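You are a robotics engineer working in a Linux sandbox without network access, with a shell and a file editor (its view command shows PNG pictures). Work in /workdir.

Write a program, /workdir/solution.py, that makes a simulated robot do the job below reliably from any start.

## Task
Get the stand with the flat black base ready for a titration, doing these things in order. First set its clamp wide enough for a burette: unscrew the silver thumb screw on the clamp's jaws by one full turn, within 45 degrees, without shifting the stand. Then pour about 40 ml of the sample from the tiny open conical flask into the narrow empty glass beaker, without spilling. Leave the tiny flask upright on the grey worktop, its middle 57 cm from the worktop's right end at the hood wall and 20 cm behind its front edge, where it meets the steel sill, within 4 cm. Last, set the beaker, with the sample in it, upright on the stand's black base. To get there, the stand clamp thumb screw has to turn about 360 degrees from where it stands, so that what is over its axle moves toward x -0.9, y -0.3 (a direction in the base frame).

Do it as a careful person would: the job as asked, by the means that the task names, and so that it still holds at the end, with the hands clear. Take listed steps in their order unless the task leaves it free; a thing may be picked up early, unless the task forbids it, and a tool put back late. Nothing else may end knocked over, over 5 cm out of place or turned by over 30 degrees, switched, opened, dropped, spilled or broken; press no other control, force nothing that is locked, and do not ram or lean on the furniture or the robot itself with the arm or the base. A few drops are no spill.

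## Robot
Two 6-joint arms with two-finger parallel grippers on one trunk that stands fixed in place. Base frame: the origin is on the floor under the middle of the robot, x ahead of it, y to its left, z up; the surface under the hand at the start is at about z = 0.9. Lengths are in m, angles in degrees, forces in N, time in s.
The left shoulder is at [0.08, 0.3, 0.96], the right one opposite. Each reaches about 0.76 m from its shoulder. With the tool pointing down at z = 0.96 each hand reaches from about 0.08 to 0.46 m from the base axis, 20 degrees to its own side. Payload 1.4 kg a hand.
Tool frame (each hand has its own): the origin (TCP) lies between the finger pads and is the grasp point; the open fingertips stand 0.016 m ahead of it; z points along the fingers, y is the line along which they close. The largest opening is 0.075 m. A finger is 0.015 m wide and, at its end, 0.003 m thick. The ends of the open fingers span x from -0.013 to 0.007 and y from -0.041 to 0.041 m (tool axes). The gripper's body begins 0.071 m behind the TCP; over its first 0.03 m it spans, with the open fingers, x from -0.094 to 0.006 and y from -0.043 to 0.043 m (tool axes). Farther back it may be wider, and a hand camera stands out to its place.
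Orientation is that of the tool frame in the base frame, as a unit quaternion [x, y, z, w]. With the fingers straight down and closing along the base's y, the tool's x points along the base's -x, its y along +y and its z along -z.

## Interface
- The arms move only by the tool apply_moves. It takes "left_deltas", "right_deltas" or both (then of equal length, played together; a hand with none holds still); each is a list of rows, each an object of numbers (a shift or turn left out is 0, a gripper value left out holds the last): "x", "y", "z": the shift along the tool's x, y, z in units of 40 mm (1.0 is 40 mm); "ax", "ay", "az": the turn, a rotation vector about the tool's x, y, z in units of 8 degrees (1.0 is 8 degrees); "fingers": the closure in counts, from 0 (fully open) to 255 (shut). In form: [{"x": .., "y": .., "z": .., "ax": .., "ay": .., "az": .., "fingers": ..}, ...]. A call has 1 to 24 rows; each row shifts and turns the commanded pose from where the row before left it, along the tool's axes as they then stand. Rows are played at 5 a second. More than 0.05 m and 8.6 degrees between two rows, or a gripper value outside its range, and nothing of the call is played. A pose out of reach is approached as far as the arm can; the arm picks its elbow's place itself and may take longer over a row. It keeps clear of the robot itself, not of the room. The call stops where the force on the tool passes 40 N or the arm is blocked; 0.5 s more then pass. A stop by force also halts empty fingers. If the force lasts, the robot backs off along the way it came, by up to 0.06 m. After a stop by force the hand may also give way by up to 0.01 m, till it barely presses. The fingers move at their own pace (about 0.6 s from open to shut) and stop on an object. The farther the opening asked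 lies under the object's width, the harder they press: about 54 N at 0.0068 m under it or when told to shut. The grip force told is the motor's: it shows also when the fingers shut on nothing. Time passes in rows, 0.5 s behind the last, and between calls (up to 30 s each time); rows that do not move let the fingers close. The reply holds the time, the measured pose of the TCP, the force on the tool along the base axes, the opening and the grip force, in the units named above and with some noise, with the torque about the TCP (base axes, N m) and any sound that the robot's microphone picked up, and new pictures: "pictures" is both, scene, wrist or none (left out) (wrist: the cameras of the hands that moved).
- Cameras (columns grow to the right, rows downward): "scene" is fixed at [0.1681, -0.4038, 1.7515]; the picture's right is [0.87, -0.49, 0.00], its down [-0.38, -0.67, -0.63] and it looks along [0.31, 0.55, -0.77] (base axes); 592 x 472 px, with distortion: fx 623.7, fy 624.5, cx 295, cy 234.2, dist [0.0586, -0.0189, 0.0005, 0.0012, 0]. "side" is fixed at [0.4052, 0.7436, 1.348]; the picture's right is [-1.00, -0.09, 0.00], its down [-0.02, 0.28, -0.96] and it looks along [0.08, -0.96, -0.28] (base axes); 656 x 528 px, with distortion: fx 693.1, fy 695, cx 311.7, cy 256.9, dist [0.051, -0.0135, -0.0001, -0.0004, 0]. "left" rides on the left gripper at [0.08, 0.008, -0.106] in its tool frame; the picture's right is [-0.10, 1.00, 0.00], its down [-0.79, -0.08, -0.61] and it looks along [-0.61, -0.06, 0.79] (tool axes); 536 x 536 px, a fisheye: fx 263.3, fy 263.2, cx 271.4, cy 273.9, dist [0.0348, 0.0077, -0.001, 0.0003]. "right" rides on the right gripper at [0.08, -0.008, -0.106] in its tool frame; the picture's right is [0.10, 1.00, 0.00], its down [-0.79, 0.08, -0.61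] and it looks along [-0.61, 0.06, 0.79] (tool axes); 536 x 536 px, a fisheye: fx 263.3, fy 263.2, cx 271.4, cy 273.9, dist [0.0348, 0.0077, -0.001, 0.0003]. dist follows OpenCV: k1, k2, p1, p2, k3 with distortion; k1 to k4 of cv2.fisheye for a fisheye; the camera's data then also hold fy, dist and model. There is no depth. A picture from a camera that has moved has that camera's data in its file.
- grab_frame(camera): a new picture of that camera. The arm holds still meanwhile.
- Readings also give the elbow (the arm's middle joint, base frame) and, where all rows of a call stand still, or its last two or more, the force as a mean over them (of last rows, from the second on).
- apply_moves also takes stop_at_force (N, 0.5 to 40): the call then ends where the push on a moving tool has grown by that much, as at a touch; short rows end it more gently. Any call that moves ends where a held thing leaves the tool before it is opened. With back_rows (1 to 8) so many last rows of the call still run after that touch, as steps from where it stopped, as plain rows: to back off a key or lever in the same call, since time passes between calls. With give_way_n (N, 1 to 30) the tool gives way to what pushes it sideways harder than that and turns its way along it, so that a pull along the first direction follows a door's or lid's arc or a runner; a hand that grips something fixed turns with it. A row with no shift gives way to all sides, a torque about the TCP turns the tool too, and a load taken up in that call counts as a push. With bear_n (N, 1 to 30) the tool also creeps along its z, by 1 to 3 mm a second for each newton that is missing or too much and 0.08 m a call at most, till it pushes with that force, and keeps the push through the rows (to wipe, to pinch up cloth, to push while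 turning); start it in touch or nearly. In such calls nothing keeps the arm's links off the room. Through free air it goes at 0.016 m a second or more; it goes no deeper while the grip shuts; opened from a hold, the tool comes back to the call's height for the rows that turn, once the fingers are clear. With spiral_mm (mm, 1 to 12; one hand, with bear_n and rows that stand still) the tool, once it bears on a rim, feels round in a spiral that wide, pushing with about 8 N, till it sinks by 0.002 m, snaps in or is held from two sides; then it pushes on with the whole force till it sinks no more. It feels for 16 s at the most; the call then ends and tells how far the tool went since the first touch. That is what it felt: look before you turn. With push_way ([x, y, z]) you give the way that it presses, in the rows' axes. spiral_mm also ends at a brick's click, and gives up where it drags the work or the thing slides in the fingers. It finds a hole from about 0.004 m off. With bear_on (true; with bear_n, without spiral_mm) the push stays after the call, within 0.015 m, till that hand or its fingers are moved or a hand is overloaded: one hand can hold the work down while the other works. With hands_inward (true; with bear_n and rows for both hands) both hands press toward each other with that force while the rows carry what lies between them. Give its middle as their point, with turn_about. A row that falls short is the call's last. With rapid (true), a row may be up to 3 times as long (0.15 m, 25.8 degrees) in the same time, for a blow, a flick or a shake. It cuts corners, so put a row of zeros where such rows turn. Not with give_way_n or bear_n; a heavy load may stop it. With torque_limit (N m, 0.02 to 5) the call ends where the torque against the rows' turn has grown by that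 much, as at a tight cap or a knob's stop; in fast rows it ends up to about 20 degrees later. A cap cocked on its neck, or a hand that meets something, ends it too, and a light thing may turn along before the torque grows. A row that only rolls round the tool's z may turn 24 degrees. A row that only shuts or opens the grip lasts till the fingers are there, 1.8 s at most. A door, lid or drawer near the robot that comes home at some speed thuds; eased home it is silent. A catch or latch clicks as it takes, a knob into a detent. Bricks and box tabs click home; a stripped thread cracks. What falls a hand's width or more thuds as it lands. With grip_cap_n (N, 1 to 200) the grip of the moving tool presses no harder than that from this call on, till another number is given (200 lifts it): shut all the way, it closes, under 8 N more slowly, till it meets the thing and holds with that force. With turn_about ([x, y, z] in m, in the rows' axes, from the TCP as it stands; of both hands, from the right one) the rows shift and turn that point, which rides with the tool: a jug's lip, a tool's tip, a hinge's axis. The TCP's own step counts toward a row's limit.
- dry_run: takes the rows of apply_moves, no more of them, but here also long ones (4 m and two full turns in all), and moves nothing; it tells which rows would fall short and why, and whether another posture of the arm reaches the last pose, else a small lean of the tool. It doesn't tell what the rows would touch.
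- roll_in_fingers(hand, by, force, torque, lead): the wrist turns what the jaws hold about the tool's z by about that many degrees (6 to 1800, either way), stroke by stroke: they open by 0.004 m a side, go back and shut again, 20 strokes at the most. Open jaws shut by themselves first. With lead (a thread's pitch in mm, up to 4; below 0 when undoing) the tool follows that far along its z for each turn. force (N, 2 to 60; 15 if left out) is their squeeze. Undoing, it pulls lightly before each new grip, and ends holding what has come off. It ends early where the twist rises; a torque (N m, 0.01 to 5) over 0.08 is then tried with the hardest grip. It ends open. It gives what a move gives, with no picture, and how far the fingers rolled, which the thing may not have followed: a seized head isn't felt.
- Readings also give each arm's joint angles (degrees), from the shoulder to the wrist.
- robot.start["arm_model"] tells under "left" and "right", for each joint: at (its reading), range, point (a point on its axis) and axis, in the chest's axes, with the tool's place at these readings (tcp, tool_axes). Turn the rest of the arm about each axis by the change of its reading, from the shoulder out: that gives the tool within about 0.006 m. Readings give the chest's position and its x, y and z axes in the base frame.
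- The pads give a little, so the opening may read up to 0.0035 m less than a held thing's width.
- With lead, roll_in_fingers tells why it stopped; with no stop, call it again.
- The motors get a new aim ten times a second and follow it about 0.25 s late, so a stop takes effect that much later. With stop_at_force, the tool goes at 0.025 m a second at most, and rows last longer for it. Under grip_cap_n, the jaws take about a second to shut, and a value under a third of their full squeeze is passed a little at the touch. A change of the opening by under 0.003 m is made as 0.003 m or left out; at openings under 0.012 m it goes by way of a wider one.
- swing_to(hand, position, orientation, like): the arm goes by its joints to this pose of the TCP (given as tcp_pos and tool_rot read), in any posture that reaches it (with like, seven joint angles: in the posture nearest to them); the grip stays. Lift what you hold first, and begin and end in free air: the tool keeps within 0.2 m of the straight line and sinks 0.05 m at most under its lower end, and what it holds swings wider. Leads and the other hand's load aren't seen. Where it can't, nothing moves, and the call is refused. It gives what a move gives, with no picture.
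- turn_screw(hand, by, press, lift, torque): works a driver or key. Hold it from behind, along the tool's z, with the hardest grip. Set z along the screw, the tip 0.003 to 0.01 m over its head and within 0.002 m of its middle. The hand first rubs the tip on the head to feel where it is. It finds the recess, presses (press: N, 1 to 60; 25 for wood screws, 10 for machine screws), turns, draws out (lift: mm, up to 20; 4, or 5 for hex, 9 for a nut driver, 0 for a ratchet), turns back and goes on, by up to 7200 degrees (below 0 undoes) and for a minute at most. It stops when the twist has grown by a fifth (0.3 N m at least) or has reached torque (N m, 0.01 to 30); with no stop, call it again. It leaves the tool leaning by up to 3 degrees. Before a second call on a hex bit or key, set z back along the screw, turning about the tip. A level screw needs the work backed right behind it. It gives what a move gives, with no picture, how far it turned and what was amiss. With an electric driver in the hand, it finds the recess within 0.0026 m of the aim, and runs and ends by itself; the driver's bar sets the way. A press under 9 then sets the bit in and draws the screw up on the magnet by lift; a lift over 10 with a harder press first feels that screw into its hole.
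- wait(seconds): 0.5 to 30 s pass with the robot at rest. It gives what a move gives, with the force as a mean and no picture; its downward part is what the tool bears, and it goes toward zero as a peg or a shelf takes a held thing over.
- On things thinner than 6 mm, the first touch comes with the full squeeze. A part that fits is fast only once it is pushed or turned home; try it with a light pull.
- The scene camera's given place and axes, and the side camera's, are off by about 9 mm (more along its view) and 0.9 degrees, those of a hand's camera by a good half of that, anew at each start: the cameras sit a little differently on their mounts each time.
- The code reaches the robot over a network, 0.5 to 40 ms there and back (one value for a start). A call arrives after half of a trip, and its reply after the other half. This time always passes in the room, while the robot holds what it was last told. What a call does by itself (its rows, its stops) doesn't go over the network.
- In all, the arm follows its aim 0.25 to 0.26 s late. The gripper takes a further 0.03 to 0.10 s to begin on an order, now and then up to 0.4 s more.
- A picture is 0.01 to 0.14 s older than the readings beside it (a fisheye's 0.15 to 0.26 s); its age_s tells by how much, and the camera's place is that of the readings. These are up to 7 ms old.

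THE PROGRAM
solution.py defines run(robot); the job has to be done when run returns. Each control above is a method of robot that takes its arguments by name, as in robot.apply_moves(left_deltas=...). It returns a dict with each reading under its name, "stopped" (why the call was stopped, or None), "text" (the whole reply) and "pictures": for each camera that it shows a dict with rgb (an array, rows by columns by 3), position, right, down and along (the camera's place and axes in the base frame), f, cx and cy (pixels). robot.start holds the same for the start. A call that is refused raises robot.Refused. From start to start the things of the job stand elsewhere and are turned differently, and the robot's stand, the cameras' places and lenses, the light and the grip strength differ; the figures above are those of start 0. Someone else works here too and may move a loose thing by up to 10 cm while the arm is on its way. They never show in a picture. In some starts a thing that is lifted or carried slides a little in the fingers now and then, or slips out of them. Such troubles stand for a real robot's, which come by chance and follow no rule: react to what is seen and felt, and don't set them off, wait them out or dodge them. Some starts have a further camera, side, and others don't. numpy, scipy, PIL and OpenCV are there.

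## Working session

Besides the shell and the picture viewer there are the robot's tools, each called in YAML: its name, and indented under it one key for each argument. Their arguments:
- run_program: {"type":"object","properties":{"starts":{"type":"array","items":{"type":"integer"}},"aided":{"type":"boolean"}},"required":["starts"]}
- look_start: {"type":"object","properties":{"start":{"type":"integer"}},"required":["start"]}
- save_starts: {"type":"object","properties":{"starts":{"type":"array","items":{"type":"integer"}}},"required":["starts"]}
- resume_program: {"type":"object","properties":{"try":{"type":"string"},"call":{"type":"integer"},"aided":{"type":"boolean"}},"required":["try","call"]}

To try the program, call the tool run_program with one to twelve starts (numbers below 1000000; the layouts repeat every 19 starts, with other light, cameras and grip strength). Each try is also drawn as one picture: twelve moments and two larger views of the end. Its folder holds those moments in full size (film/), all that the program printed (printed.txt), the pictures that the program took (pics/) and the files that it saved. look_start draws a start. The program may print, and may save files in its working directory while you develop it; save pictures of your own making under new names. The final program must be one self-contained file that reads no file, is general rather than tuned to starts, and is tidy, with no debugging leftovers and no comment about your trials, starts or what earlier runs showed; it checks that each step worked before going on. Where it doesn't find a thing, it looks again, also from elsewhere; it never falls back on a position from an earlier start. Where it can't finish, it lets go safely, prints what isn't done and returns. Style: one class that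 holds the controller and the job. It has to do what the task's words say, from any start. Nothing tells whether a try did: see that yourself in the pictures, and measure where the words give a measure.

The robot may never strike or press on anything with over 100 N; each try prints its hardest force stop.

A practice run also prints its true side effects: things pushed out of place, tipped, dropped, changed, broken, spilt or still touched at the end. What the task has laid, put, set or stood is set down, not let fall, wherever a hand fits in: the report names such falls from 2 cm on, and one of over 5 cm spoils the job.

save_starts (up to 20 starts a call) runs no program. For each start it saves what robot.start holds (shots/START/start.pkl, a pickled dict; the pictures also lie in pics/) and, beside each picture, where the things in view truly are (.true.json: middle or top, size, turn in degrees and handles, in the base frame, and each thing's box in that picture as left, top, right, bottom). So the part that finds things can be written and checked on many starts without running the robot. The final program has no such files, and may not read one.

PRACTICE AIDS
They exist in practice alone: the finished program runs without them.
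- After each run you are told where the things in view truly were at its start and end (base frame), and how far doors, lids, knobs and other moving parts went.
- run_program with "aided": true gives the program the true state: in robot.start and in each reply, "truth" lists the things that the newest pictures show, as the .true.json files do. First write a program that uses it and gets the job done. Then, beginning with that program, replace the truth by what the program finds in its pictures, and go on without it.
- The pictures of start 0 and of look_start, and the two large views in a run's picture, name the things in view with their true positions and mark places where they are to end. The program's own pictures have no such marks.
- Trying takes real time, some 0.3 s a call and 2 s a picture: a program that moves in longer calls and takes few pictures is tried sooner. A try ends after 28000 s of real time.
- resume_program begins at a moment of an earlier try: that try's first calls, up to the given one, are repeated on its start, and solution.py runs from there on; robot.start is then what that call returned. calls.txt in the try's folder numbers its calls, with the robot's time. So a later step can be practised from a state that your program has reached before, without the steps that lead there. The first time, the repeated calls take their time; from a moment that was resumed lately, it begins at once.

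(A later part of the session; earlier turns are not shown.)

run_program:
  starts: [4,5]
  aided: true

```text
start 4: the program ran to its end; ended at 368 s after 254 calls; force stops 0; side effects: none; picture: runs/010_start4/film.png
truly, at the start (base frame, m): stand clamp thumb screw middle [0.557, -0.192, 1.11], turned to 0.0 degrees (shut 0.0, open 720.0); tiny conical flask middle [0.481, 0.051, 0.953], turned -65.0 degrees; narrow beaker middle [0.474, -0.044, 0.941], turned -76.0 degrees; hood worktop middle [0.725, 0.805, 0.885], turned -90.0 degrees; retort stand base top [0.517, -0.187, 0.919], turned -90.0 degrees; heat knob middle [0.429, 0.235, 0.966], turned to 0.0 degrees (shut 0.0, open 270.0); pump plug middle [0.291, -0.605, 0.985], turned -117.0 degrees; cold water valve middle [0.28, -0.601, 1.135], turned to 180.0 degrees (shut 0.0, open 180.0); stir knob middle [0.429, 0.14, 0.966], turned to 90.0 degrees (shut 0.0, open 270.0); air valve middle [0.28, -0.601, 1.209], turned to -0.0 degrees (shut 0.0, open 180.0); pliers handle middle [0.457, -0.468, 0.907], turned to -0.0 degrees (shut 0.0, open 24.0); spare hose middle [0.427, -0.36, 0.892]; hotplate stirrer middle [0.513, 0.188, 1.15], turned -90.0 degrees; pliers middle [0.471, -0.441, 0.907], turned 173.0 degrees; large flask middle [0.548, 0.19, 1.101], turned -104.0 degrees; nitrogen valve middle [0.28, -0.601, 1.279], turned to -0.0 degrees (shut 0.0, open 180.0)
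truly, at the end (base frame, m): stand clamp thumb screw middle [0.558, -0.192, 1.11], turned to 355.1 degrees (shut 0.0, open 720.0); tiny conical flask middle [0.481, 0.051, 0.953], turned -65.0 degrees; narrow beaker middle [0.474, -0.044, 0.941], turned -76.0 degrees; hood worktop middle [0.725, 0.805, 0.885], turned -90.0 degrees; retort stand base top [0.518, -0.188, 0.919], turned -90.0 degrees; heat knob middle [0.429, 0.235, 0.966], turned to 0.0 degrees (shut 0.0, open 270.0); stir knob middle [0.429, 0.14, 0.966], turned to 90.0 degrees (shut 0.0, open 270.0); stand clamp jaw middle [0.528, -0.175, 1.109], turned to 0.1 degrees (shut 0.0, open 55.0); spare hose middle [0.427, -0.36, 0.892]; cold water valve middle [0.28, -0.601, 1.135], turned to 180.0 degrees (shut 0.0, open 180.0); large flask middle [0.548, 0.19, 1.101], turned -104.0 degrees; thermometer middle [0.548, 0.186, 1.166], turned -135.0 degrees; air valve middle [0.28, -0.601, 1.209], turned to -0.0 degrees (shut 0.0, open 180.0); pliers middle [0.471, -0.441, 0.907], turned 173.0 degrees; hotplate stirrer middle [0.513, 0.188, 1.15], turned -90.0 degrees; filter cake middle [0.58, -0.422, 1.146], turned -47.0 degrees
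truly, parts that move: stand clamp thumb screw turns from 0 (shut) to 720 (open) degrees: 0 at the start, 0 to 355.1 on the way, 355.1 at the end; heat knob turns from 0 (shut) to 270 (open) degrees: 0 at the start, 0 to 0 on the way, 0 at the end; cold water valve turns from 0 (shut) to 180 (open) degrees: 180 at the start, 180 to 180 on the way, 180 at the end; stir knob turns from 0 (shut) to 270 (open) degrees: 90 at the start, 90 to 90 on the way, 90 at the end; air valve turns from 0 (shut) to 180 (open) degrees: -0 at the start, -0 to -0 on the way, -0 at the end; pliers handle turns from 0 (shut) to 24 (open) degrees: -0 at the start, -0 to -0 on the way, -0 at the end; nitrogen valve turns from 0 (shut) to 180 (open) degrees: -0 at the start, -0 to -0 on the way, -0 at the end; hotplate power switch turns from -11 (shut) to 11 (open) degrees: 11 at the start, 11 to 11 on the way, 11 at the end

start 5: the program ran to its end; ended at 412 s after 280 calls; force stops 0; side effects: none; picture: runs/010_start5/film.png
truly, at the start (base frame, m): stand clamp thumb screw middle [0.607, -0.042, 1.11], turned to 0.0 degrees (shut 0.0, open 720.0); tiny conical flask middle [0.51, 0.2, 0.953], turned -90.0 degrees; narrow beaker middle [0.498, 0.118, 0.941], turned 173.0 degrees; hood worktop middle [0.775, 0.955, 0.885], turned -90.0 degrees; retort stand base top [0.567, -0.037, 0.919], turned -90.0 degrees; stir knob middle [0.479, 0.29, 0.966], turned to 90.0 degrees (shut 0.0, open 270.0); pump plug middle [0.341, -0.455, 0.985], turned -117.0 degrees; spare hose middle [0.477, -0.21, 0.892]; pliers handle middle [0.507, -0.318, 0.907], turned to -0.0 degrees (shut 0.0, open 24.0); heat knob middle [0.479, 0.385, 0.966], turned to 0.0 degrees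 (shut 0.0, open 270.0); pliers middle [0.521, -0.291, 0.907], turned 173.0 degrees; white wipe middle [0.542, -0.386, 0.901], its own corners [[0.486, -0.359, 0.901], [0.489, -0.359, 0.902], [0.598, -0.362, 0.902], [0.595, -0.362, 0.901]], 55% lying open; hotplate stirrer middle [0.563, 0.338, 1.15], turned -90.0 degrees; cold water valve middle [0.33, -0.451, 1.135], turned to 180.0 degrees (shut 0.0, open 180.0); vacuum hose middle [0.366, -0.531, 0.706]; filter flask middle [0.63, -0.271, 0.975], turned -90.0 degrees
truly, at the end (base frame, m): stand clamp thumb screw middle [0.607, -0.042, 1.11], turned to 133.6 degrees (shut 0.0, open 720.0); tiny conical flask middle [0.51, 0.2, 0.953], turned -90.0 degrees; narrow beaker middle [0.498, 0.118, 0.941], turned 173.0 degrees; hood worktop middle [0.775, 0.955, 0.885], turned -90.0 degrees; retort stand base top [0.568, -0.037, 0.919], turned -90.0 degrees; cold water valve middle [0.33, -0.451, 1.135], turned to 180.0 degrees (shut 0.0, open 180.0); air valve middle [0.33, -0.451, 1.209], turned to -0.0 degrees (shut 0.0, open 180.0); pump plug middle [0.341, -0.455, 0.985], turned -117.0 degrees; nitrogen valve middle [0.33, -0.451, 1.279], turned to -0.0 degrees (shut 0.0, open 180.0); stir knob middle [0.479, 0.29, 0.966], turned to 90.0 degrees (shut 0.0, open 270.0); heat knob middle [0.479, 0.385, 0.966], turned to 0.0 degrees (shut 0.0, open 270.0); pliers handle middle [0.507, -0.318, 0.907], turned to -0.0 degrees (shut 0.0, open 24.0); spare hose middle [0.477, -0.21, 0.892]; pliers middle [0.521, -0.291, 0.907], turned 173.0 degrees; large flask middle [0.598, 0.34, 1.101], turned -104.0 degrees; thermometer middle [0.598, 0.336, 1.166], turned -135.0 degrees
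truly, parts that move: stand clamp thumb screw turns from 0 (shut) to 720 (open) degrees: 0 at the start, 0 to 135.1 on the way, 133.6 at the end; stir knob turns from 0 (shut) to 270 (open) degrees: 90 at the start, 90 to 90 on the way, 90 at the end; pliers handle turns from 0 (shut) to 24 (open) degrees: -0 at the start, -0 to -0 on the way, -0 at the end; heat knob turns from 0 (shut) to 270 (open) degrees: 0 at the start, 0 to 0 on the way, 0 at the end; cold water valve turns from 0 (shut) to 180 (open) degrees: 180 at the start, 180 to 180 on the way, 180 at the end; air valve turns from 0 (shut) to 180 (open) degrees: -0 at the start, -0 to -0 on the way, -0 at the end; nitrogen valve turns from 0 (shut) to 180 (open) degrees: -0 at the start, -0 to -0 on the way, -0 at the end; stand clamp jaw turns from 0 (shut) to 55 (open) degrees: 0.1 at the start, 0.1 to 0.1 on the way, 0.1 at the end
```

```bash
cd /workdir/runs; for s in 4 5; do echo == $s; grep -v -e miss -e ready -e ^wing 010_start$s/dbg.txt | cut -c1-150 | head -30;  grep miss 010_start$s/dbg.txt | tr -d '\n' | tr -s ' ' | cut -c1-900; done
```

```text
== 4
base 1.1896151 [ 0.5257 -0.1736  0.9127 -0.0212] 0.9045704704018968
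   pinched 65 TRUE -0.0 159.0 [0.553, -0.18, 1.11] [0.32, -0.95, 0.0] 109.0 w 0.0192 19.1 err [ 2.8 -1.  -0.1] [-1.0, -1.2, -0.6]
   turned 117 TRUE 40.9 19.9 [0.553, -0.18, 1.11] [0.32, -0.95, 0.0] 113.6 w 0.0 0.9 err [10.  -7.2 -4.4] [0.8, -2.0, 0.9]
ANGLE 52.0 -2.0 turned 50.0 40.9
   pinched 41 TRUE 61.1 40.1 [0.553, -0.18, 1.11] [0.32, -0.95, 0.0] 128.9 w 0.0049 20.4 err [ 1.2 -0.6  0.7] [-4.9, -0.3, -0.9]
   turned 116 TRUE 133.2 112.2 [0.553, -0.18, 1.11] [0.32, -0.95, 0.0] 135.6 w 0.0049 22.0 err [ 2.4  0.4 -0. ] [0.6, -0.6, 1.9]
ANGLE 90.9757050820333 -0.9757050820333006 turned 140.0 133.2
   pinched 41 TRUE 133.2 112.2 [0.553, -0.18, 1.11] [0.32, -0.95, 0.0] 149.7 w 0.0203 17.2 err [2.1 0.  1.5] [-1.9, 1.1, 0.2]
   turned 60 TRUE 80.7 59.7 [0.553, -0.18, 1.11] [0.32, -0.95, 0.0] 152.7 w 0.0046 23.2 err [2.3 0.7 1.2] [-2.2, -1.0, 0.8]
ANGLE -55.0 5.0 turned 90.0 80.7
   pinched 65 TRUE 85.0 64.0 [0.553, -0.18, 1.11] [0.32, -0.95, 0.0] 171.5 w 0.0035 21.9 err [ 1.6 -0.2  0.4] [0.3, -1.3, 1.6]
   turned 116 TRUE 133.1 112.1 [0.553, -0.18, 1.11] [0.32, -0.95, 0.0] 176.5 w 0.0049 21.0 err [ 2.4  0.6 -0.3] [-1.4, -0.7, 2.8]
ANGLE 50.84489295043966 -0.8448929504396574 turned 140.0 133.2
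   pinched 41 TRUE 132.9 111.9 [0.553, -0.18, 1.11] [0.32, -0.95, 0.0] 190.2 w 0.0206 19.1 err [-0.4 -0.3  0.2] [-6.2, 0.8, -0.9]
   turned 60 TRUE 79.6 58.6 [0.553, -0.18, 1.11] [0.32, -0.95, 0.0] 193.6 w 0.0049 18.5 err [2.2 0.8 0. ] [6.0, -1.8, 0.9]
ANGLE -55.0 0.0 turned 85.0 79.6
   pinched 60 TRUE 80.7 59.7 [0.554, -0.18, 1.11] [0.33, -0.95, 0.0] 213.1 w 0.0035 21.1 err [ 1.  -0.1  0.1] [-4.7, 1.1, -0.7]
   turned 116 TRUE 133.5 112.5 [0.554, -0.18, 1.11] [0.33, -0.95, 0.0] 218.3 w 0.0049 23.0 err [ 1.8  0.3 -0.4] [-2.6, -0.7, 2.3]
ANGLE 55.84554974801318 -0.8455497480131839 turned 140.0 133.5
   pinched 41 TRUE 133.0 112.0 [0.554, -0.18, 1.11] [0.33, -0.95, 0.0] 232.2 w 0.0206 18.2 err [ 1.1 -0.4  1.4] [0.4, -1.5, 1.2]
   turned 60 TRUE 135.6 114.6 [0.554, -0.18, 1.11] [0.33, -0.95, 0.0] 235.5 w 0.0182 20.0 err [3.9 0.5 1.3] [6.5, -0.9, 2.1]
ANGLE 18.723947265547494 -18.72394726554751 turned 140.0 136.4
   pinched 41 TRUE 136.3 115.3 [0.554, -0.18, 1.11] [0.33, -0.95, 0.0] 252.4 w 0.0206 18.5 err [ 1.7 -0.5  1.8] [-2.0, 0.2, -0.3]
   turned 60 TRUE 148.5 127.5 [0.554, -0.18, 1.11] [0.33, -0.95, 0.0] 256.0 w 0.0199 18.8 err [2.6 0.7 2.2] [7.1, -2.3, 2.2]
ANGLE 19.0 -4.0 turned 155.0 150.8
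   pinched 41 TRUE 150.8 129.8 [0.554, -0.18, 1.11] [0.33, -0.95, 0.0] 273.6 w 0.0203 17.6 err [ 3.2 -0.6  1.7] [-3.4, 0.4, -0.1]
   turned 117 TRUE 224.8 23.8 [0.554, -0.18, 1.11] [0.33, -0.94, 0.0] 281.2 w 0.0 0.0 err [12.4 -9.9 -3.7] [-0.4, -1.0, -1.4]
ANGLE 76.0 -1.0 turned 230.0 224.1
   pinched 41 TRUE 239.2 38.2 [0.554, -0.181, 1.11] [0.33, -0.95, 0.0] 298.9 w 0.0056 20.6 err [ 2.5 -0.4  2.5] [1.2, -1.5, 1.5]
   turned 116 TRUE 314.7 113.7 [0.554, -0.181, 1.11] [0.33, -0.95, 0.0] 305.7 w 0.0046 22.4 err [4.  0.  2.1] [0.4, -0.2, 1.7]
 miss [-0.2 1.2 0.3] [0. 0. 0.] miss [-0.4 -0.6 -1.1] [-0.1 0.7 0.2] miss [0.8 0.1 1.8] [-0.4 0.4 -0.5] miss [ 0.2 0.5 -1.1] [0.1 0.4 0.6] miss [-0.5 -0.8 -1.2] [ 0.2 0.7 -0.1] miss [ 1.2 -0.3 -0.7] [-0. 0.2 -0.8] miss [-0.5 -0.1 -0.1] [ 0.7 0.1 -1.2] miss [ 0.5 -0.5 0.1] [ 0.4 0. -1.3] miss [0.2 0.6 1.5] [ 0.7 -0.3 -1.3] miss [ 0.9 -1.1 7.5] [ 0.8 0.1 -0.3] miss [-1.7 -1. 0.5] [ 1.3 -0.6 4.2] miss [-1.7 -0.3 1.2] [ 0.3 -1.1 4.5] miss [ 0.3 -1.1 -5.3] [-0.8 -1.3 5. ] miss [ 0.9 -0.4 5.1] [-0.6 -2. 1.8] miss [-0.1 0.1 -1.7] [-0.1 -2.2 4.9]
== 5
base 1.2365024 [ 0.5745 -0.0075  0.9147  0.0193] 0.9172597826828602
   pinched 70 TRUE -0.0 159.0 [0.603, -0.03, 1.11] [0.32, -0.95, 0.0] 112.4 w 0.0189 17.4 err [ 1.5 -0.2 -1.1] [-2.6, -1.4, 0.1]
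   turned 113 TRUE 31.1 10.1 [0.603, -0.03, 1.11] [0.32, -0.95, 0.0] 116.2 w 0.0 23.0 err [ 7.4 -8.  -4.5] [0.7, 0.0, 2.4]
ANGLE 42.51189936781127 -12.511899367811282 turned 30.0 31.1
   pinched 41 TRUE 61.1 40.1 [0.603, -0.03, 1.11] [0.32, -0.95, 0.0] 131.8 w 0.0043 18.2 err [ 2.2 -0.4  3.6] [-0.2, -0.4, -0.2]
   turned 116 TRUE 134.7 113.7 [0.603, -0.03, 1.11] [0.32, -0.95, 0.0] 139.0 w 0.0046 19.2 err [3.6 0.3 2.7] [1.2, 0.4, 1.7]
ANGLE 105.9757050820333 -0.9757050820333006 turned 135.0 134.7
   pinched 41 TRUE 134.7 113.7 [0.603, -0.03, 1.11] [0.32, -0.95, 0.0] 153.4 w 0.02 17.7 err [ 0.6 -0.2 -0.5] [-1.4, -0.9, -0.7]
   turned 60 TRUE 80.5 59.5 [0.603, -0.03, 1.11] [0.32, -0.95, 0.0] 157.1 w 0.0043 18.7 err [ 3.7  1.2 -1. ] [-5.5, -1.7, -0.9]
ANGLE -55.0 5.0 turned 85.0 80.5
   pinched 65 TRUE 84.1 63.1 [0.603, -0.03, 1.11] [0.32, -0.95, 0.0] 176.5 w 0.0035 17.6 err [-0.3  0.5  1.9] [-3.6, -1.8, 0.3]
   turned 117 TRUE 133.4 112.4 [0.603, -0.03, 1.11] [0.32, -0.95, 0.0] 181.5 w 0.0049 19.4 err [1.2 0.  0.6] [-1.0, -0.4, 3.0]
ANGLE 51.70960148185334 -1.7096014818533263 turned 135.0 133.4
   pinched 41 TRUE 133.4 112.4 [0.603, -0.03, 1.11] [0.32, -0.95, 0.0] 195.5 w 0.02 16.5 err [0.7 0.5 1.3] [2.5, -0.9, 3.0]
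   turned 60 TRUE 79.5 58.5 [0.603, -0.03, 1.11] [0.32, -0.95, 0.0] 198.9 w 0.0043 59.1 err [1.2 1.8 1.4] [7.5, 0.4, 1.9]
ANGLE -55.276052734452506 5.276052734452492 turned 85.0 79.6
   pinched 65 TRUE 84.4 63.4 [0.603, -0.03, 1.11] [0.32, -0.95, 0.0] 218.5 w 0.0032 19.0 err [0.4 0.6 0.2] [-5.4, -1.4, -0.4]
   turned 116 TRUE 133.3 112.3 [0.603, -0.03, 1.11] [0.32, -0.95, 0.0] 223.5 w 0.0043 24.3 err [ 2.1  0.3 -1.3] [-3.2, -0.8, 2.1]
ANGLE 50.84489295043966 -0.8448929504396574 turned 135.0 133.3
   pinched 41 TRUE 133.1 112.1 [0.603, -0.03, 1.11] [0.32, -0.95, 0.0] 237.6 w 0.0197 17.7 err [0.4 0.2 0.1] [-2.7, -1.2, 0.5]
   turned 60 TRUE 80.4 59.4 [0.603, -0.03, 1.11] [0.32, -0.95, 0.0] 241.2 w 0.0043 18.3 err [ 2.7  1.1 -0.6] [5.8, 0.9, 3.3]
ANGLE -55.0 5.0 turned 85.0 80.4
   pinched 65 TRUE 84.3 63.3 [0.603, -0.03, 1.11] [0.32, -0.95, 0.0] 261.2 w 0.0032 18.5 err [ 0.7 -0.2  2.1] [-5.3, -1.7, -1.2]
   turned 116 TRUE 133.7 112.7 [0.603, -0.03, 1.11] [0.32, -0.95, 0.0] 266.2 w 0.0043 24.2 err [ 2.4 -0.3  1.1] [-2.2, -0.6, 1.8]
ANGLE 50.84489295043966 -0.8448929504396574 turned 135.0 133.8
   pinched 41 TRUE 133.7 112.7 [0.603, -0.03, 1.11] [0.32, -0.95, 0.0] 280.4 w 0.0197 17.8 err [-0.8  0.4  0.5] [0.8, -0.3, 3.4]
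   turned 60 TRUE 80.4 59.4 [0.603, -0.03, 1.11] [0.32, -0.95, 0.0] 284.0 w 0.0038 19.0 err [2.  1.7 1.3] [3.8, 0.2, 0.5]
ANGLE -55.0 5.0 turned 85.0 80.4
   pinched 65 TRUE 83.8 62.8 [0.603, -0.03, 1.11] [0.32, -0.95, 0.0] 303.4 w 0.003 19.0 err [1.1 0.1 0.1] [-0.5, -0.7, 1.3]
   turned 116 TRUE 133.2 112.2 [0.603, -0.03, 1.11] [0.32, -0.95, 0.0] 308.4 w 0.0038 22.2 err [ 3.1 -0.  -1.5] [-1.1, 0.3, 1.6]
 miss [-0.5 2.1 -1.3] [0. 0. 0.] miss [ 1.3 -0.9 -0.3] [-0.3 1.2 -0.8] miss [0.3 0.5 0.2] [ 0.5 0.7 -0.9] miss [ 0.3 -1.3 0.8] [ 0.7 1. -0.8] miss [ 0.1 -0.1 -1.1] [ 0.9 0.3 -0.3] miss [0.5 0.3 2. ] [ 0.9 0.2 -1. ] miss [ 0.4 0.6 -2.7] [1.3 0.4 0.2] miss [-0.5 -1.2 2. ] [ 1.5 0.7 -1.4] miss [ 0.5 -0.5 -0.8] [ 1.2 -0. -0.2] miss [0.4 1. 2. ] [ 1.5 -0.3 -0.7] miss [-0.8 0.7 -3.1] [1.8 0.3 0.5] miss [0.7 0.3 0.8] [ 1.3 0.7 -1.3] miss [-0.9 -0. -0.1] [ 1.7 0.8 -0.8] miss [-0.6 0.7 0.2] [ 1.2 0.8 -0.9] miss [ 0.9 -0.7 0.7] [ 0.8 1.3 -0.8]
```

```bash
cd /workdir/dev; ls; wc -l *.py; cat g.py
```

```text
base.py
bm.py
build.sh
c.py
dry.py
e1.py
e2.py
e3.py
e5.py
e6.py
e7.py
e8.py
err1.py
err2.py
f1.py
f2.py
f3.py
fm.py
g.py
gauge.py
groups.pkl
harness.py
jr.py
k.py
ld.py
lib.py
map.pkl
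mont.py
mounts.pkl
old
reach.py
rp.py
s.py
sfm.py
sfm1.pkl
sfm2.pkl
sfm2.py
sfm3.py
sv.py
t10.py
t11.py
t12.py
t13.py
t14.py
t15.py
t16.py
t17.py
t5.py
t6.py
t7.py
t8.py
t9.py
tp.py
views.pkl
vw.py
wm.py
   37 base.py
   32 bm.py
   75 c.py
   19 dry.py
   24 e1.py
   43 e2.py
   25 e3.py
   27 e5.py
   28 e6.py
   40 e7.py
    9 e8.py
   18 err1.py
   29 err2.py
    8 f1.py
    8 f2.py
    7 f3.py
   54 fm.py
  125 g.py
   12 gauge.py
   15 harness.py
   21 jr.py
  321 k.py
   38 ld.py
   70 lib.py
   22 mont.py
   16 reach.py
   17 rp.py
  125 s.py
   83 sfm.py
   33 sfm2.py
   17 sfm3.py
   15 sv.py
    7 t10.py
   32 t11.py
   10 t12.py
    8 t13.py
   11 t14.py
    8 t15.py
   10 t16.py
   12 t17.py
   12 t5.py
   10 t6.py
   17 t7.py
   11 t8.py
   20 t9.py
   17 tp.py
   26 vw.py
   41 wm.py
 1665 total
import copy
from types import SimpleNamespace as Record

import cv2
import numpy as np
from scipy import ndimage, optimize
from scipy.spatial.transform import Rotation

X, Y, Z = np.eye(3)


def unit(v):
    v = np.asarray(v, float)
    return v / np.maximum(np.linalg.norm(v, axis=-1, keepdims=True), 1e-12)


def rot(vector):
    return cv2.Rodrigues(np.asarray(vector, float))[0]


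def rotvec(matrix):
    return Rotation.from_matrix(matrix).as_rotvec()


def turn(axis, degrees):
    return rot(np.asarray(axis, float) * np.radians(degrees))


def aim(yaw, pitch, roll=0.0):
    """Tool axes for fingers that point along yaw and dip by pitch; unrolled, the camera hangs below."""
    return turn(Z, yaw) @ turn(Y, pitch + 90) @ turn(Z, roll)


def grid(*axes):
    return np.stack(np.meshgrid(*axes, indexing="ij"), -1).reshape(-1, len(axes))


def span(reach, step):
    count = round(reach / step)
    return np.arange(-count, count + 1) * step


def eased(seconds):
    """Shares of a way, one to a row, that start and end gently."""
    count = max(1, int(np.ceil(5 * seconds)))
    return (1 - np.cos(np.pi * np.arange(1, count + 1) / count)) / 2


def make_view(picture):
    axes = np.column_stack([picture["right"], picture["down"], picture["along"]])
    rgb = np.asarray(picture["rgb"])
    return Record(rgb=rgb, grey=rgb.astype(np.float32).mean(2), p=np.array(picture["position"], float),
                  R=Rotation.from_matrix(axes).as_matrix(), f=np.array([picture["f"], picture.get("fy", picture["f"])]),
                  c=np.array([picture["cx"], picture["cy"]]), k=np.array(picture.get("dist", np.zeros(5)), float),
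                  fisheye=picture.get("model") == "fisheye")


def placed(view, p, R):
    other = copy.copy(view)
    other.p, other.R = p, R
    return other


def project(view, points):
    local, k = (np.asarray(points, float) - view.p) @ view.R, view.k
    if view.fisheye:
        radius = np.hypot(local[..., 0], local[..., 1]) + 1e-12
        angle = np.arctan2(radius, local[..., 2])
        flat = local[..., :2] * (angle * np.polyval([*k[3::-1], 1], angle ** 2) / radius)[..., None]
    else:
        x, y = np.moveaxis(local[..., :2] / np.maximum(local[..., 2:], 1e-3), -1, 0)
        square = x * x + y * y
        gain = np.polyval([k[4], k[1], k[0], 1], np.minimum(square, 1.5))
        flat = np.stack([x * gain + 2 * k[2] * x * y + k[3] * (square + 2 * x * x),
                         y * gain + 2 * k[3] * x * y + k[2] * (square + 2 * y * y)], -1)
    return flat * view.f + view.c


def bearings(view, pixels):
    """Unit rays through the pixels, in the camera's axes."""
    flat = (np.asarray(pixels, float) - view.c) / view.f
    if not view.fisheye:
        flat = cv2.undistortPoints(flat.reshape(-1, 1, 2), np.eye(3), view.k).reshape(flat.shape)
        return unit(np.concatenate([flat, np.ones_like(flat[..., :1])], -1))
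    angle = radius = np.linalg.norm(flat, axis=-1, keepdims=True)
    for _ in range(10):
        angle = radius / np.polyval([*view.k[3::-1], 1], angle ** 2)
    return np.concatenate([unit(flat) * np.sin(angle), np.cos(angle)], -1)


def sample(image, pixels, outside=0.0):
    return ndimage.map_coordinates(image, [pixels[..., 1], pixels[..., 0]], order=1, cval=outside)


def along_line(corners, step):
    """Points and directions, about step apart, on the straight pieces between the corners."""
    points, ways = [], []
    for a, b in zip(corners[:-1], corners[1:]):
        a, b = np.asarray(a, float), np.asarray(b, float)
        count = max(1, round(np.linalg.norm(b - a) / step))
        points.append(a + np.outer((np.arange(count) + 0.5) / count, b - a))
        ways.append(np.tile(unit(b - a), (count, 1)))
    return np.vstack(points), np.vstack(ways)


def trace(view, points, ways):
    """Pixels of an outline and its normals there, which point to the right of the way it runs."""
    pixels = project(view, points)
    ahead = unit(project(view, points + 1e-4 * ways) - pixels)
    return pixels, np.stack([-ahead[..., 1], ahead[..., 0]], -1)


def step_across(image, pixels, normals, half=1.0):
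    """How much brighter the image is on the normals' side; zero where it is unknown."""
    return np.nan_to_num(sample(image, pixels + half * normals, np.nan) - sample(image, pixels - half * normals, np.nan))


def snap_to_edges(image, pixels, normals, reach, signed=True):
    """The strongest step within reach along each normal: its pixel and its height."""
    offsets = span(reach, 0.25)
    steps = step_across(image, pixels[:, None] + offsets[:, None] * normals[:, None], normals[:, None])
    steps = ndimage.gaussian_filter1d(steps if signed else np.abs(steps), 2.0, axis=1, mode="nearest")
    best = steps.argmax(1)
    inner = (best > 0) & (best < len(offsets) - 1)
    return pixels + offsets[best, None] * normals, np.maximum(steps.max(1), 0) * inner
```

```bash
cd /workdir/dev; cat k.py
```

```text
HANDS = ("left", "right")
JOINTS = [0, 1, 3, 4, 5, 6]
OPEN = 0.075
LIMIT_MARGINS = np.radians(np.column_stack([[0.3, 0.3, 16, 0.3, 0.3, 0.3], [-0.3] * 6]))
JOINT_LAG = np.radians([0.12, 0.6, 0.55, 0.6, 0.22, 0.25])
FINGER_OUTLINE = np.array([[7, 21.5, -49.2], [7, 6.4, -12.9], [5.3, 2.5, 16], [5.3, 0, 16],
                           [-7.7, 0, 16], [-37.2, 0.6, -22]]) / 1000
FINGER_PARTS = (np.array([[6, 0, 16], [6, 3, 16], [-7, 0, 16], [7, 0, -13], [7, 7, -13], [-31, 0, -13]]) / 1000,
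                np.array([[7, 0, -13], [7, 7, -13], [-31, 0, -13], [7, 23, -50], [7, 0, -70], [7, 23, -70], [-90, 0, -65]]) / 1000)
GRIPPER_BODY = grid([-0.09, 0.008], [-0.045, 0.045], [-0.056, -0.16])
# An arm's errors: six joint offsets (rad), six joint compliances (rad per N m), turn and shift of its camera.
ERROR_MEAN = np.r_[np.zeros(6), np.radians([0, 0.04, 0.05, 0.55, 0.55, 0.55]), np.zeros(6)]
ERROR_SPREAD = np.r_[np.radians([1.5] * 6 + [0.01, 0.02, 0.04, 0.15, 0.25, 0.3] + [0.4] * 3), [0.008] * 3]

WORKTOP = 0.9
BASE_HEIGHT = 0.018
BASE_TOP = np.array([0.0915, 0.0577, 0.0])  # half length, half width, depth under the top
BASE_FOOT = np.array([0.0974, 0.064, 0.013])
SCREW_TOP_MOVES = unit([-0.92, -0.31, 0])
WING = np.array([0.0088, 0.0048, 0.0012])  # half length, half width along the axle, half thickness
WING_OVER_BASE = np.array([0.0325, -0.029, 0.191])
SLACK = -0.012 * (np.hypot(*np.meshgrid(span(2.5, 0.5), span(2.5, 0.5))) ** 2)[None]
WING_IN_TOOL = np.array([-0.0093, 0.0, 0.0076])
SLANT = 46.0
RISES = (55.0, 101.0)
STROKE = (41.0, 117.0)


class Trouble(Exception):
    """A step that did not work."""


class TitrationSetup:
    def __init__(self, robot):
        self.robot = robot
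        self.reading = dict(robot.start)
        self.arms = {hand: self.model_arm(hand) for hand in HANDS}
        self.views, self.pairs = [], []
        self.calibrated = False

    # ---- Arm model

    def model_arm(self, hand):
        model, chest = self.reading["arm_model"][hand], np.array(self.reading["chest position"])
        return Record(home=np.radians(model["at"])[JOINTS], limits=np.radians(model["range"])[JOINTS] + LIMIT_MARGINS,
                      axes=unit(np.array(model["axis"])[JOINTS]), points=np.array(model["point"])[JOINTS] + chest,
                      tcp=np.array(model["tcp"]) + chest,
                      R=Rotation.from_matrix(np.transpose(model["tool_axes"])).as_matrix(),
                      command=self.read_pose(hand), errors=ERROR_MEAN.copy(), allowance=np.zeros(3), mount=None)

    def read_pose(self, hand):
        return (np.array(self.reading[hand + "_tcp_pos"]),
                Rotation.from_quat(self.reading[hand + "_tool_rot"]).as_matrix())

    def joints(self, hand):
        return np.radians(self.reading[hand + "_joint angles"])[JOINTS]

    def chain(self, hand, q):
        """The tool's place and axes at these joint angles, and a point on each joint's axis with that axis."""
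        arm, R, shift, points, axes = self.arms[hand], np.eye(3), np.zeros(3), [], []
        for axis, point, angle in zip(arm.axes, arm.points, q - arm.home):
            points.append(R @ point + shift)
            axes.append(R @ axis)
            R = R @ rot(axis * angle)
            shift = points[-1] - R @ point
        return R @ arm.tcp + shift, R @ arm.R, np.array(points), np.array(axes)

    def solve_joints(self, hand, p, R, q, shift=0.0):
        limits = self.arms[hand].limits.T + shift + np.radians([[-2], [2]])
        for _ in range(60):
            place, axes_now, points, axes = self.chain(hand, q)
            miss = np.r_[p - place, 0.2 * rotvec(R @ axes_now.T)]
            if np.linalg.norm(miss) < 2e-5:
                return q
            slope = np.vstack([np.cross(axes, place - points).T, 0.2 * axes.T])
            step = np.linalg.solve(slope.T @ slope + 1e-4 * np.eye(6), slope.T @ miss)
            q = np.clip(q + step * min(1, 0.4 / np.abs(step).max()), *limits)
        raise Trouble(f"the {hand} hand does not reach {np.round(p, 3)}")

    def gravity_torques(self, hand, q):
        p, R, points, axes = self.chain(hand, q)
        centres = np.vstack([(points[1:4] + points[2:5]) / 2, points[4], p + R @ [-0.044, 0, -0.11]])
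        weights = np.outer([1.2, 0.9, 0.45, 0.4, 0.8], -9.81 * Z)
        return np.array([axes[j] @ np.cross(centres - points[j], weights)[max(j - 1, 0):].sum(0) for j in range(6)])

    def bend(self, hand, q):
        """By how much the links stand off the angles that the motors read."""
        errors = self.arms[hand].errors
        return errors[:6] + errors[6:12] * self.gravity_torques(hand, q)

    def modelled_pose(self, hand, q):
        return self.chain(hand, q + self.bend(hand, q))[:2]

    def exact_joints(self, hand):
        """Joint angles refined by the finer reading of the tool's pose."""
        q, (p, R) = self.joints(hand), self.read_pose(hand)
        place, axes_now, points, axes = self.chain(hand, q)
        slope = np.vstack([np.cross(axes, place - points).T, 0.1 * axes.T])
        return q + np.linalg.solve(slope.T @ slope + 0.03 * np.eye(6), slope.T @ np.r_[p - place, 0.1 * rotvec(R @ axes_now.T)])

    def pose(self, hand):
        """Where the tool truly is: the readings, corrected by the calibration."""
        return self.modelled_pose(hand, self.exact_joints(hand))

    def motor_angles(self, hand, p, R, near):
        """The joint readings at which the tool truly has this pose."""
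        bend = self.bend(hand, near)
        q = self.solve_joints(hand, p, R, near + bend, shift=bend)
        return q - self.bend(hand, q - bend)

    # ---- Motion

    def call(self, control, **arguments):
        reply = getattr(self.robot, control)(**arguments)
        self.reading.update(reply)
        return reply

    def play(self, hand, poses, **options):
        """Commands the poses, given as the motors read them, in rows. Tells whether all were played."""
        arm, steps = self.arms[hand], []
        p0, R0 = arm.command
        for p, R in poses:
            shift, twist = p - p0, rotvec(R0.T @ R)
            count = 1 + int(max(np.linalg.norm(shift) / 0.048, np.degrees(np.linalg.norm(twist)) / 8.4))
            for _ in range(count):
                row = np.r_[R0.T @ shift / 0.04, np.degrees(twist) / 8] / count
                p0, R0 = p0 + shift / count, R0 @ rot(twist / count)
                steps.append((dict(zip(("x", "y", "z", "ax", "ay", "az"), map(float, row))), (p0, R0)))
        for first in range(0, len(steps), 24):
            rows, reached = zip(*steps[first:first + 24])
            stopped = self.call("apply_moves", **{hand + "_deltas": list(rows)}, **options)["stopped"]
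            arm.command = self.read_pose(hand) if stopped else reached[-1]
            if stopped:
                return False
        return True

    def follow(self, hand, poses, **options):
        """Takes the tool through true poses. Each joint's command leads it by as much as friction holds it back."""
        arm, q, commands = self.arms[hand], self.exact_joints(hand), []
        lead = self.solve_joints(hand, *arm.command, q) - q
        for p, R in poses:
            wanted = self.motor_angles(hand, p, R, q)
            q, lead = wanted, np.clip(lead + 4 * (wanted - q), -JOINT_LAG, JOINT_LAG)
            commands.append(self.chain(hand, np.clip(q + lead, *arm.limits.T))[:2])
        return self.play(hand, commands + commands[-1:], **options)

    def move(self, hand, p, R=None, speed=0.12, spin=24.0):
        """Takes the tool straight to a true pose, starting and ending gently."""
        p0, R0 = self.pose(hand)
        R = R0 if R is None else R
        twist = rotvec(R0.T @ R)
        shares = eased(max(np.linalg.norm(p - p0) / speed, np.degrees(np.linalg.norm(twist)) / spin))
        if not self.follow(hand, [(p0 + share * (p - p0), R0 @ rot(share * twist)) for share in shares]):
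            raise Trouble(f"the {hand} arm was stopped on its way")

    def approach(self, hand, before, p, R, within):
        """Comes to a pose from a place before it. Friction makes small corrections jerky, so a miss means a new run."""
        arm = self.arms[hand]
        for _ in range(3):
            self.move(hand, before + arm.allowance, R)
            self.move(hand, p + arm.allowance, R, speed=0.035)
            miss = p - self.pose(hand)[0]
            say('      miss', (miss * 1000).round(1), (arm.allowance * 1000).round(1))
            arm.allowance = np.clip(arm.allowance + 0.6 * miss, -0.005, 0.005)
            if np.linalg.norm(miss) < within:
                break

    def set_opening(self, hand, width, **options):
        row = {"fingers": float(np.clip(255 * (1 - width / OPEN), 0, 255))}
        self.call("apply_moves", **{hand + "_deltas": [row]}, **options)
        return self.reading[hand + "_grip_width"]

    def grip(self, hand, force):
        """Shuts the fingers with this force and tells how wide they stay."""
        width = self.set_opening(hand, 0.0, grip_cap_n=force)
        for _ in range(6):
            before, width = width, self.call("wait", seconds=0.5)[hand + "_grip_width"]
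            if before - width < 0.0005 and self.reading[hand + "_grip_force"] > force / 2:
                break
        return width

    # ---- Cameras and calibration

    def camera_pose(self, hand, p, R):
        arm = self.arms[hand]
        return p + R @ (arm.mount[0] + arm.errors[15:]), R @ rot(arm.errors[12:15]) @ arm.mount[1]

    def look(self, hand):
        """A picture of the hand's camera, at its true place once the arms are calibrated."""
        view = make_view(self.call("grab_frame", camera=hand)["pictures"][hand])
        p, R = self.read_pose(hand)
        view.hand, view.q, view.opening = hand, self.exact_joints(hand), self.reading[hand + "_grip_width"]
        view.mount = R.T @ (view.p - p), R.T @ view.R
        if self.calibrated:
            view.p, view.R = self.camera_pose(hand, *self.pose(hand))
            self.blank_hand(view)
        return view

    def blank_hand(self, view):
        """Marks as unknown what the hand itself hides and what lies outside the lens's circle."""
        own = placed(view, *self.camera_pose(view.hand, np.zeros(3), np.eye(3)))
        rows, columns = np.indices(view.grey.shape)
        hidden = (np.hypot(columns - view.c[0], rows - view.c[1]) > 1.13 * view.f[0]).astype(np.uint8)
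        parts = [GRIPPER_BODY] + [(part + view.opening / 2 * Y) * [1, side, 1] for part in FINGER_PARTS for side in (1, -1)]
        for corners in parts:
            filled = corners[:, None, None] + np.linspace(0, 1, 6)[:, None] * (corners[:, None] - corners[:, None, None])
            cv2.fillConvexPoly(hidden, cv2.convexHull(np.int32(np.round(project(own, filled.reshape(-1, 3))))), 1)
        view.grey = np.where(cv2.dilate(hidden, np.ones((3, 3))), np.float32("nan"), view.grey)

    @staticmethod
    def describe(view):
        even = cv2.createCLAHE(2, (4, 4)).apply(view.rgb.mean(2).astype(np.uint8))
        spots, looks = cv2.SIFT_create(3000, contrastThreshold=0.015, enable_precise_upscale=True).detectAndCompute(even, None)
        view.rays = bearings(view, [spot.pt for spot in spots])
        view.looks = np.sqrt(looks / np.maximum(looks.sum(1, keepdims=True), 1))

    def fit_fingers(self, hand, views):
        """Finds the camera's true mount from the fingers' outline; keeps it and its weight for the adjustment."""
        arm = self.arms[hand]
        arm.mount = (np.mean([view.mount[0] for view in views], 0),
                     Rotation.from_matrix([view.mount[1] for view in views]).mean().as_matrix())
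        image, corners = np.mean([view.grey for view in views], 0), FINGER_OUTLINE + OPEN / 2 * Y
        sides = along_line(corners, 0.0015), along_line(corners[::-1] * [1, -1, 1], 0.0015)
        points, ways = (np.vstack(part) for part in zip(*sides))

        def seen(error):
            return placed(views[0], arm.mount[0] + error[3:], rot(error[:3]) @ arm.mount[1])

        shifts = grid(*[span(0.024, 0.002)] * 3)
        outlines = trace(seen(np.zeros(6)), points - shifts[:, None], ways)
        error = np.r_[0, 0, 0, shifts[step_across(ndimage.gaussian_filter(image, 2), *outlines, 2).mean(1).argmax()]]
        for reach in (6, 3, 2):
            pixels, normals = trace(seen(error), points, ways)
            edges, heights = snap_to_edges(image, pixels, normals, reach)
            fit = optimize.least_squares(
                lambda e: np.r_[((project(seen(e), points) - edges) * normals).sum(1) * np.minimum(heights / 25, 1) / 0.6,
                                e / ERROR_SPREAD[12:]], error, loss="soft_l1", x_scale=ERROR_SPREAD[12:])
            error = fit.x
        arm.errors[12:] = error
        arm.prior = np.r_[ERROR_MEAN[:12], error]
        arm.prior_weight = np.diag(ERROR_SPREAD ** -2.0)
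        arm.prior_weight[12:, 12:] = fit.jac.T @ fit.jac

    @staticmethod
    def match(a, b, gate):
        """Pairs of features that look alike and lie within gate (rad) of each other's epipolar plane."""
        rays_a, rays_b = a.rays @ a.R.T, b.rays @ b.R.T
        planes = unit(np.cross(b.p - a.p, rays_a)).astype(np.float32)
        likeness = (a.looks @ b.looks.T) * (np.abs(planes @ rays_b.T.astype(np.float32)) < gate)
        i, j = np.arange(len(rays_a)), likeness.argmax(1)
        best, mutual = likeness[i, j], likeness.argmax(0)[j] == i
        likeness[i, j] = 0
        good = mutual & (best > 0.88) & (1 - best < 0.6 * (1 - likeness.max(1)))
        if a.hand == b.hand:
            good &= np.linalg.norm(a.rays - b.rays[j], axis=1) > 0.01
        return np.column_stack([i, j[i]])[good]

    def adjust(self, tolerance):
        """One Gauss-Newton step on the cameras' poses and both arms' errors. Tells how many matches agree."""
        views, size, agreeing = self.views, 6 * len(self.views) + 36, 0
        normal, pull = np.zeros((size, size)), np.zeros(size)
        for a, b, matches in self.pairs:
            first, second = views[a].rays[matches[:, 0]] @ views[a].R.T, views[b].rays[matches[:, 1]] @ views[b].R.T
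            base, planes = views[b].p - views[a].p, np.cross(first, second)
            scale = np.sqrt((np.cross(base, first) ** 2 + np.cross(base, second) ** 2).sum(1) + 0.05 * base @ base)
            misses, by_shift = planes @ base / scale, planes - np.outer(planes @ unit(base), unit(base))
            slope = np.hstack([np.cross(first, np.cross(second, base)), -by_shift,
                               np.cross(second, np.cross(base, first)), by_shift]) / scale[:, None]
            weights, block = 1 / (1 + (misses / tolerance) ** 2) ** 2, np.r_[6 * a:6 * a + 6, 6 * b:6 * b + 6]
            normal[np.ix_(block, block)] += slope.T @ (slope * weights[:, None]) / tolerance ** 2
            pull[block] += slope.T @ (misses * weights) / tolerance ** 2
            agreeing += weights.sum()
        columns = {hand: slice(size - 36 + 18 * k, size - 18 + 18 * k) for k, hand in enumerate(HANDS)}
        trust = np.repeat([1 / np.radians(0.15), 1 / 0.001], 3)
        for k, view in enumerate(views):
            p, R, points, axes = self.chain(view.hand, view.q + self.bend(view.hand, view.q))
            eye, eye_axes = self.camera_pose(view.hand, p, R)
            by_joint = np.vstack([axes.T, np.cross(axes, eye - points).T])
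            slope = np.zeros((6, size))
            slope[:, 6 * k:6 * k + 6] = np.eye(6)
            slope[:, columns[view.hand]] = -np.hstack([by_joint, by_joint * self.gravity_torques(view.hand, view.q),
                                                       np.kron(np.eye(2), R)])
            slope *= trust[:, None]
            normal += slope.T @ slope
            pull += slope.T @ (trust * np.r_[rotvec(view.R @ eye_axes.T), view.p - eye])
        for hand, arm in self.arms.items():
            normal[columns[hand], columns[hand]] += arm.prior_weight
            pull[columns[hand]] += arm.prior_weight @ (arm.errors - arm.prior)
        step = -np.linalg.solve(normal, pull)
        for view, change in zip(views, step.reshape(-1, 6)):
            view.p, view.R = view.p + change[3:], rot(change[:3]) @ view.R
        for hand, arm in self.arms.items():
            arm.errors = arm.errors + step[columns[hand]]
        return agreeing

    def take_in(self, views, gate, tolerances):
        """Ties the views to those known before and adjusts all of them. Tells how many matches agree."""
        self.views += [view for view in views if not any(view is known for known in self.views)]
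        first = len(self.views) - len(views)
        self.pairs = [pair for pair in self.pairs if pair[1] < first] + [
            (a, b, self.match(self.views[a], self.views[b], gate)) for b in range(first, len(self.views))
            for a in range(b) if np.linalg.norm(self.views[a].p - self.views[b].p) > 0.02]
        return [self.adjust(tolerance) for tolerance in tolerances][-1]

    def calibrate(self, views):
        """Works out the errors of both arms and their cameras; further views make them finer near their poses."""
        for view in views:
            self.describe(view)
        if not self.calibrated:
            for hand in HANDS:
                self.fit_fingers(hand, [view for view in views if view.hand == hand])
            for view in views:
                view.p, view.R = self.camera_pose(view.hand, *self.modelled_pose(view.hand, view.q))
            self.take_in(views, 0.16, np.geomspace(0.08, 0.004, 25))
        if self.take_in(views, 0.025, np.geomspace(0.015, 0.003, 14)) < 500:
            raise Trouble("the hand cameras see too little to calibrate the arms")
        self.calibrated = True
        for view in views:
            self.blank_hand(view)
```

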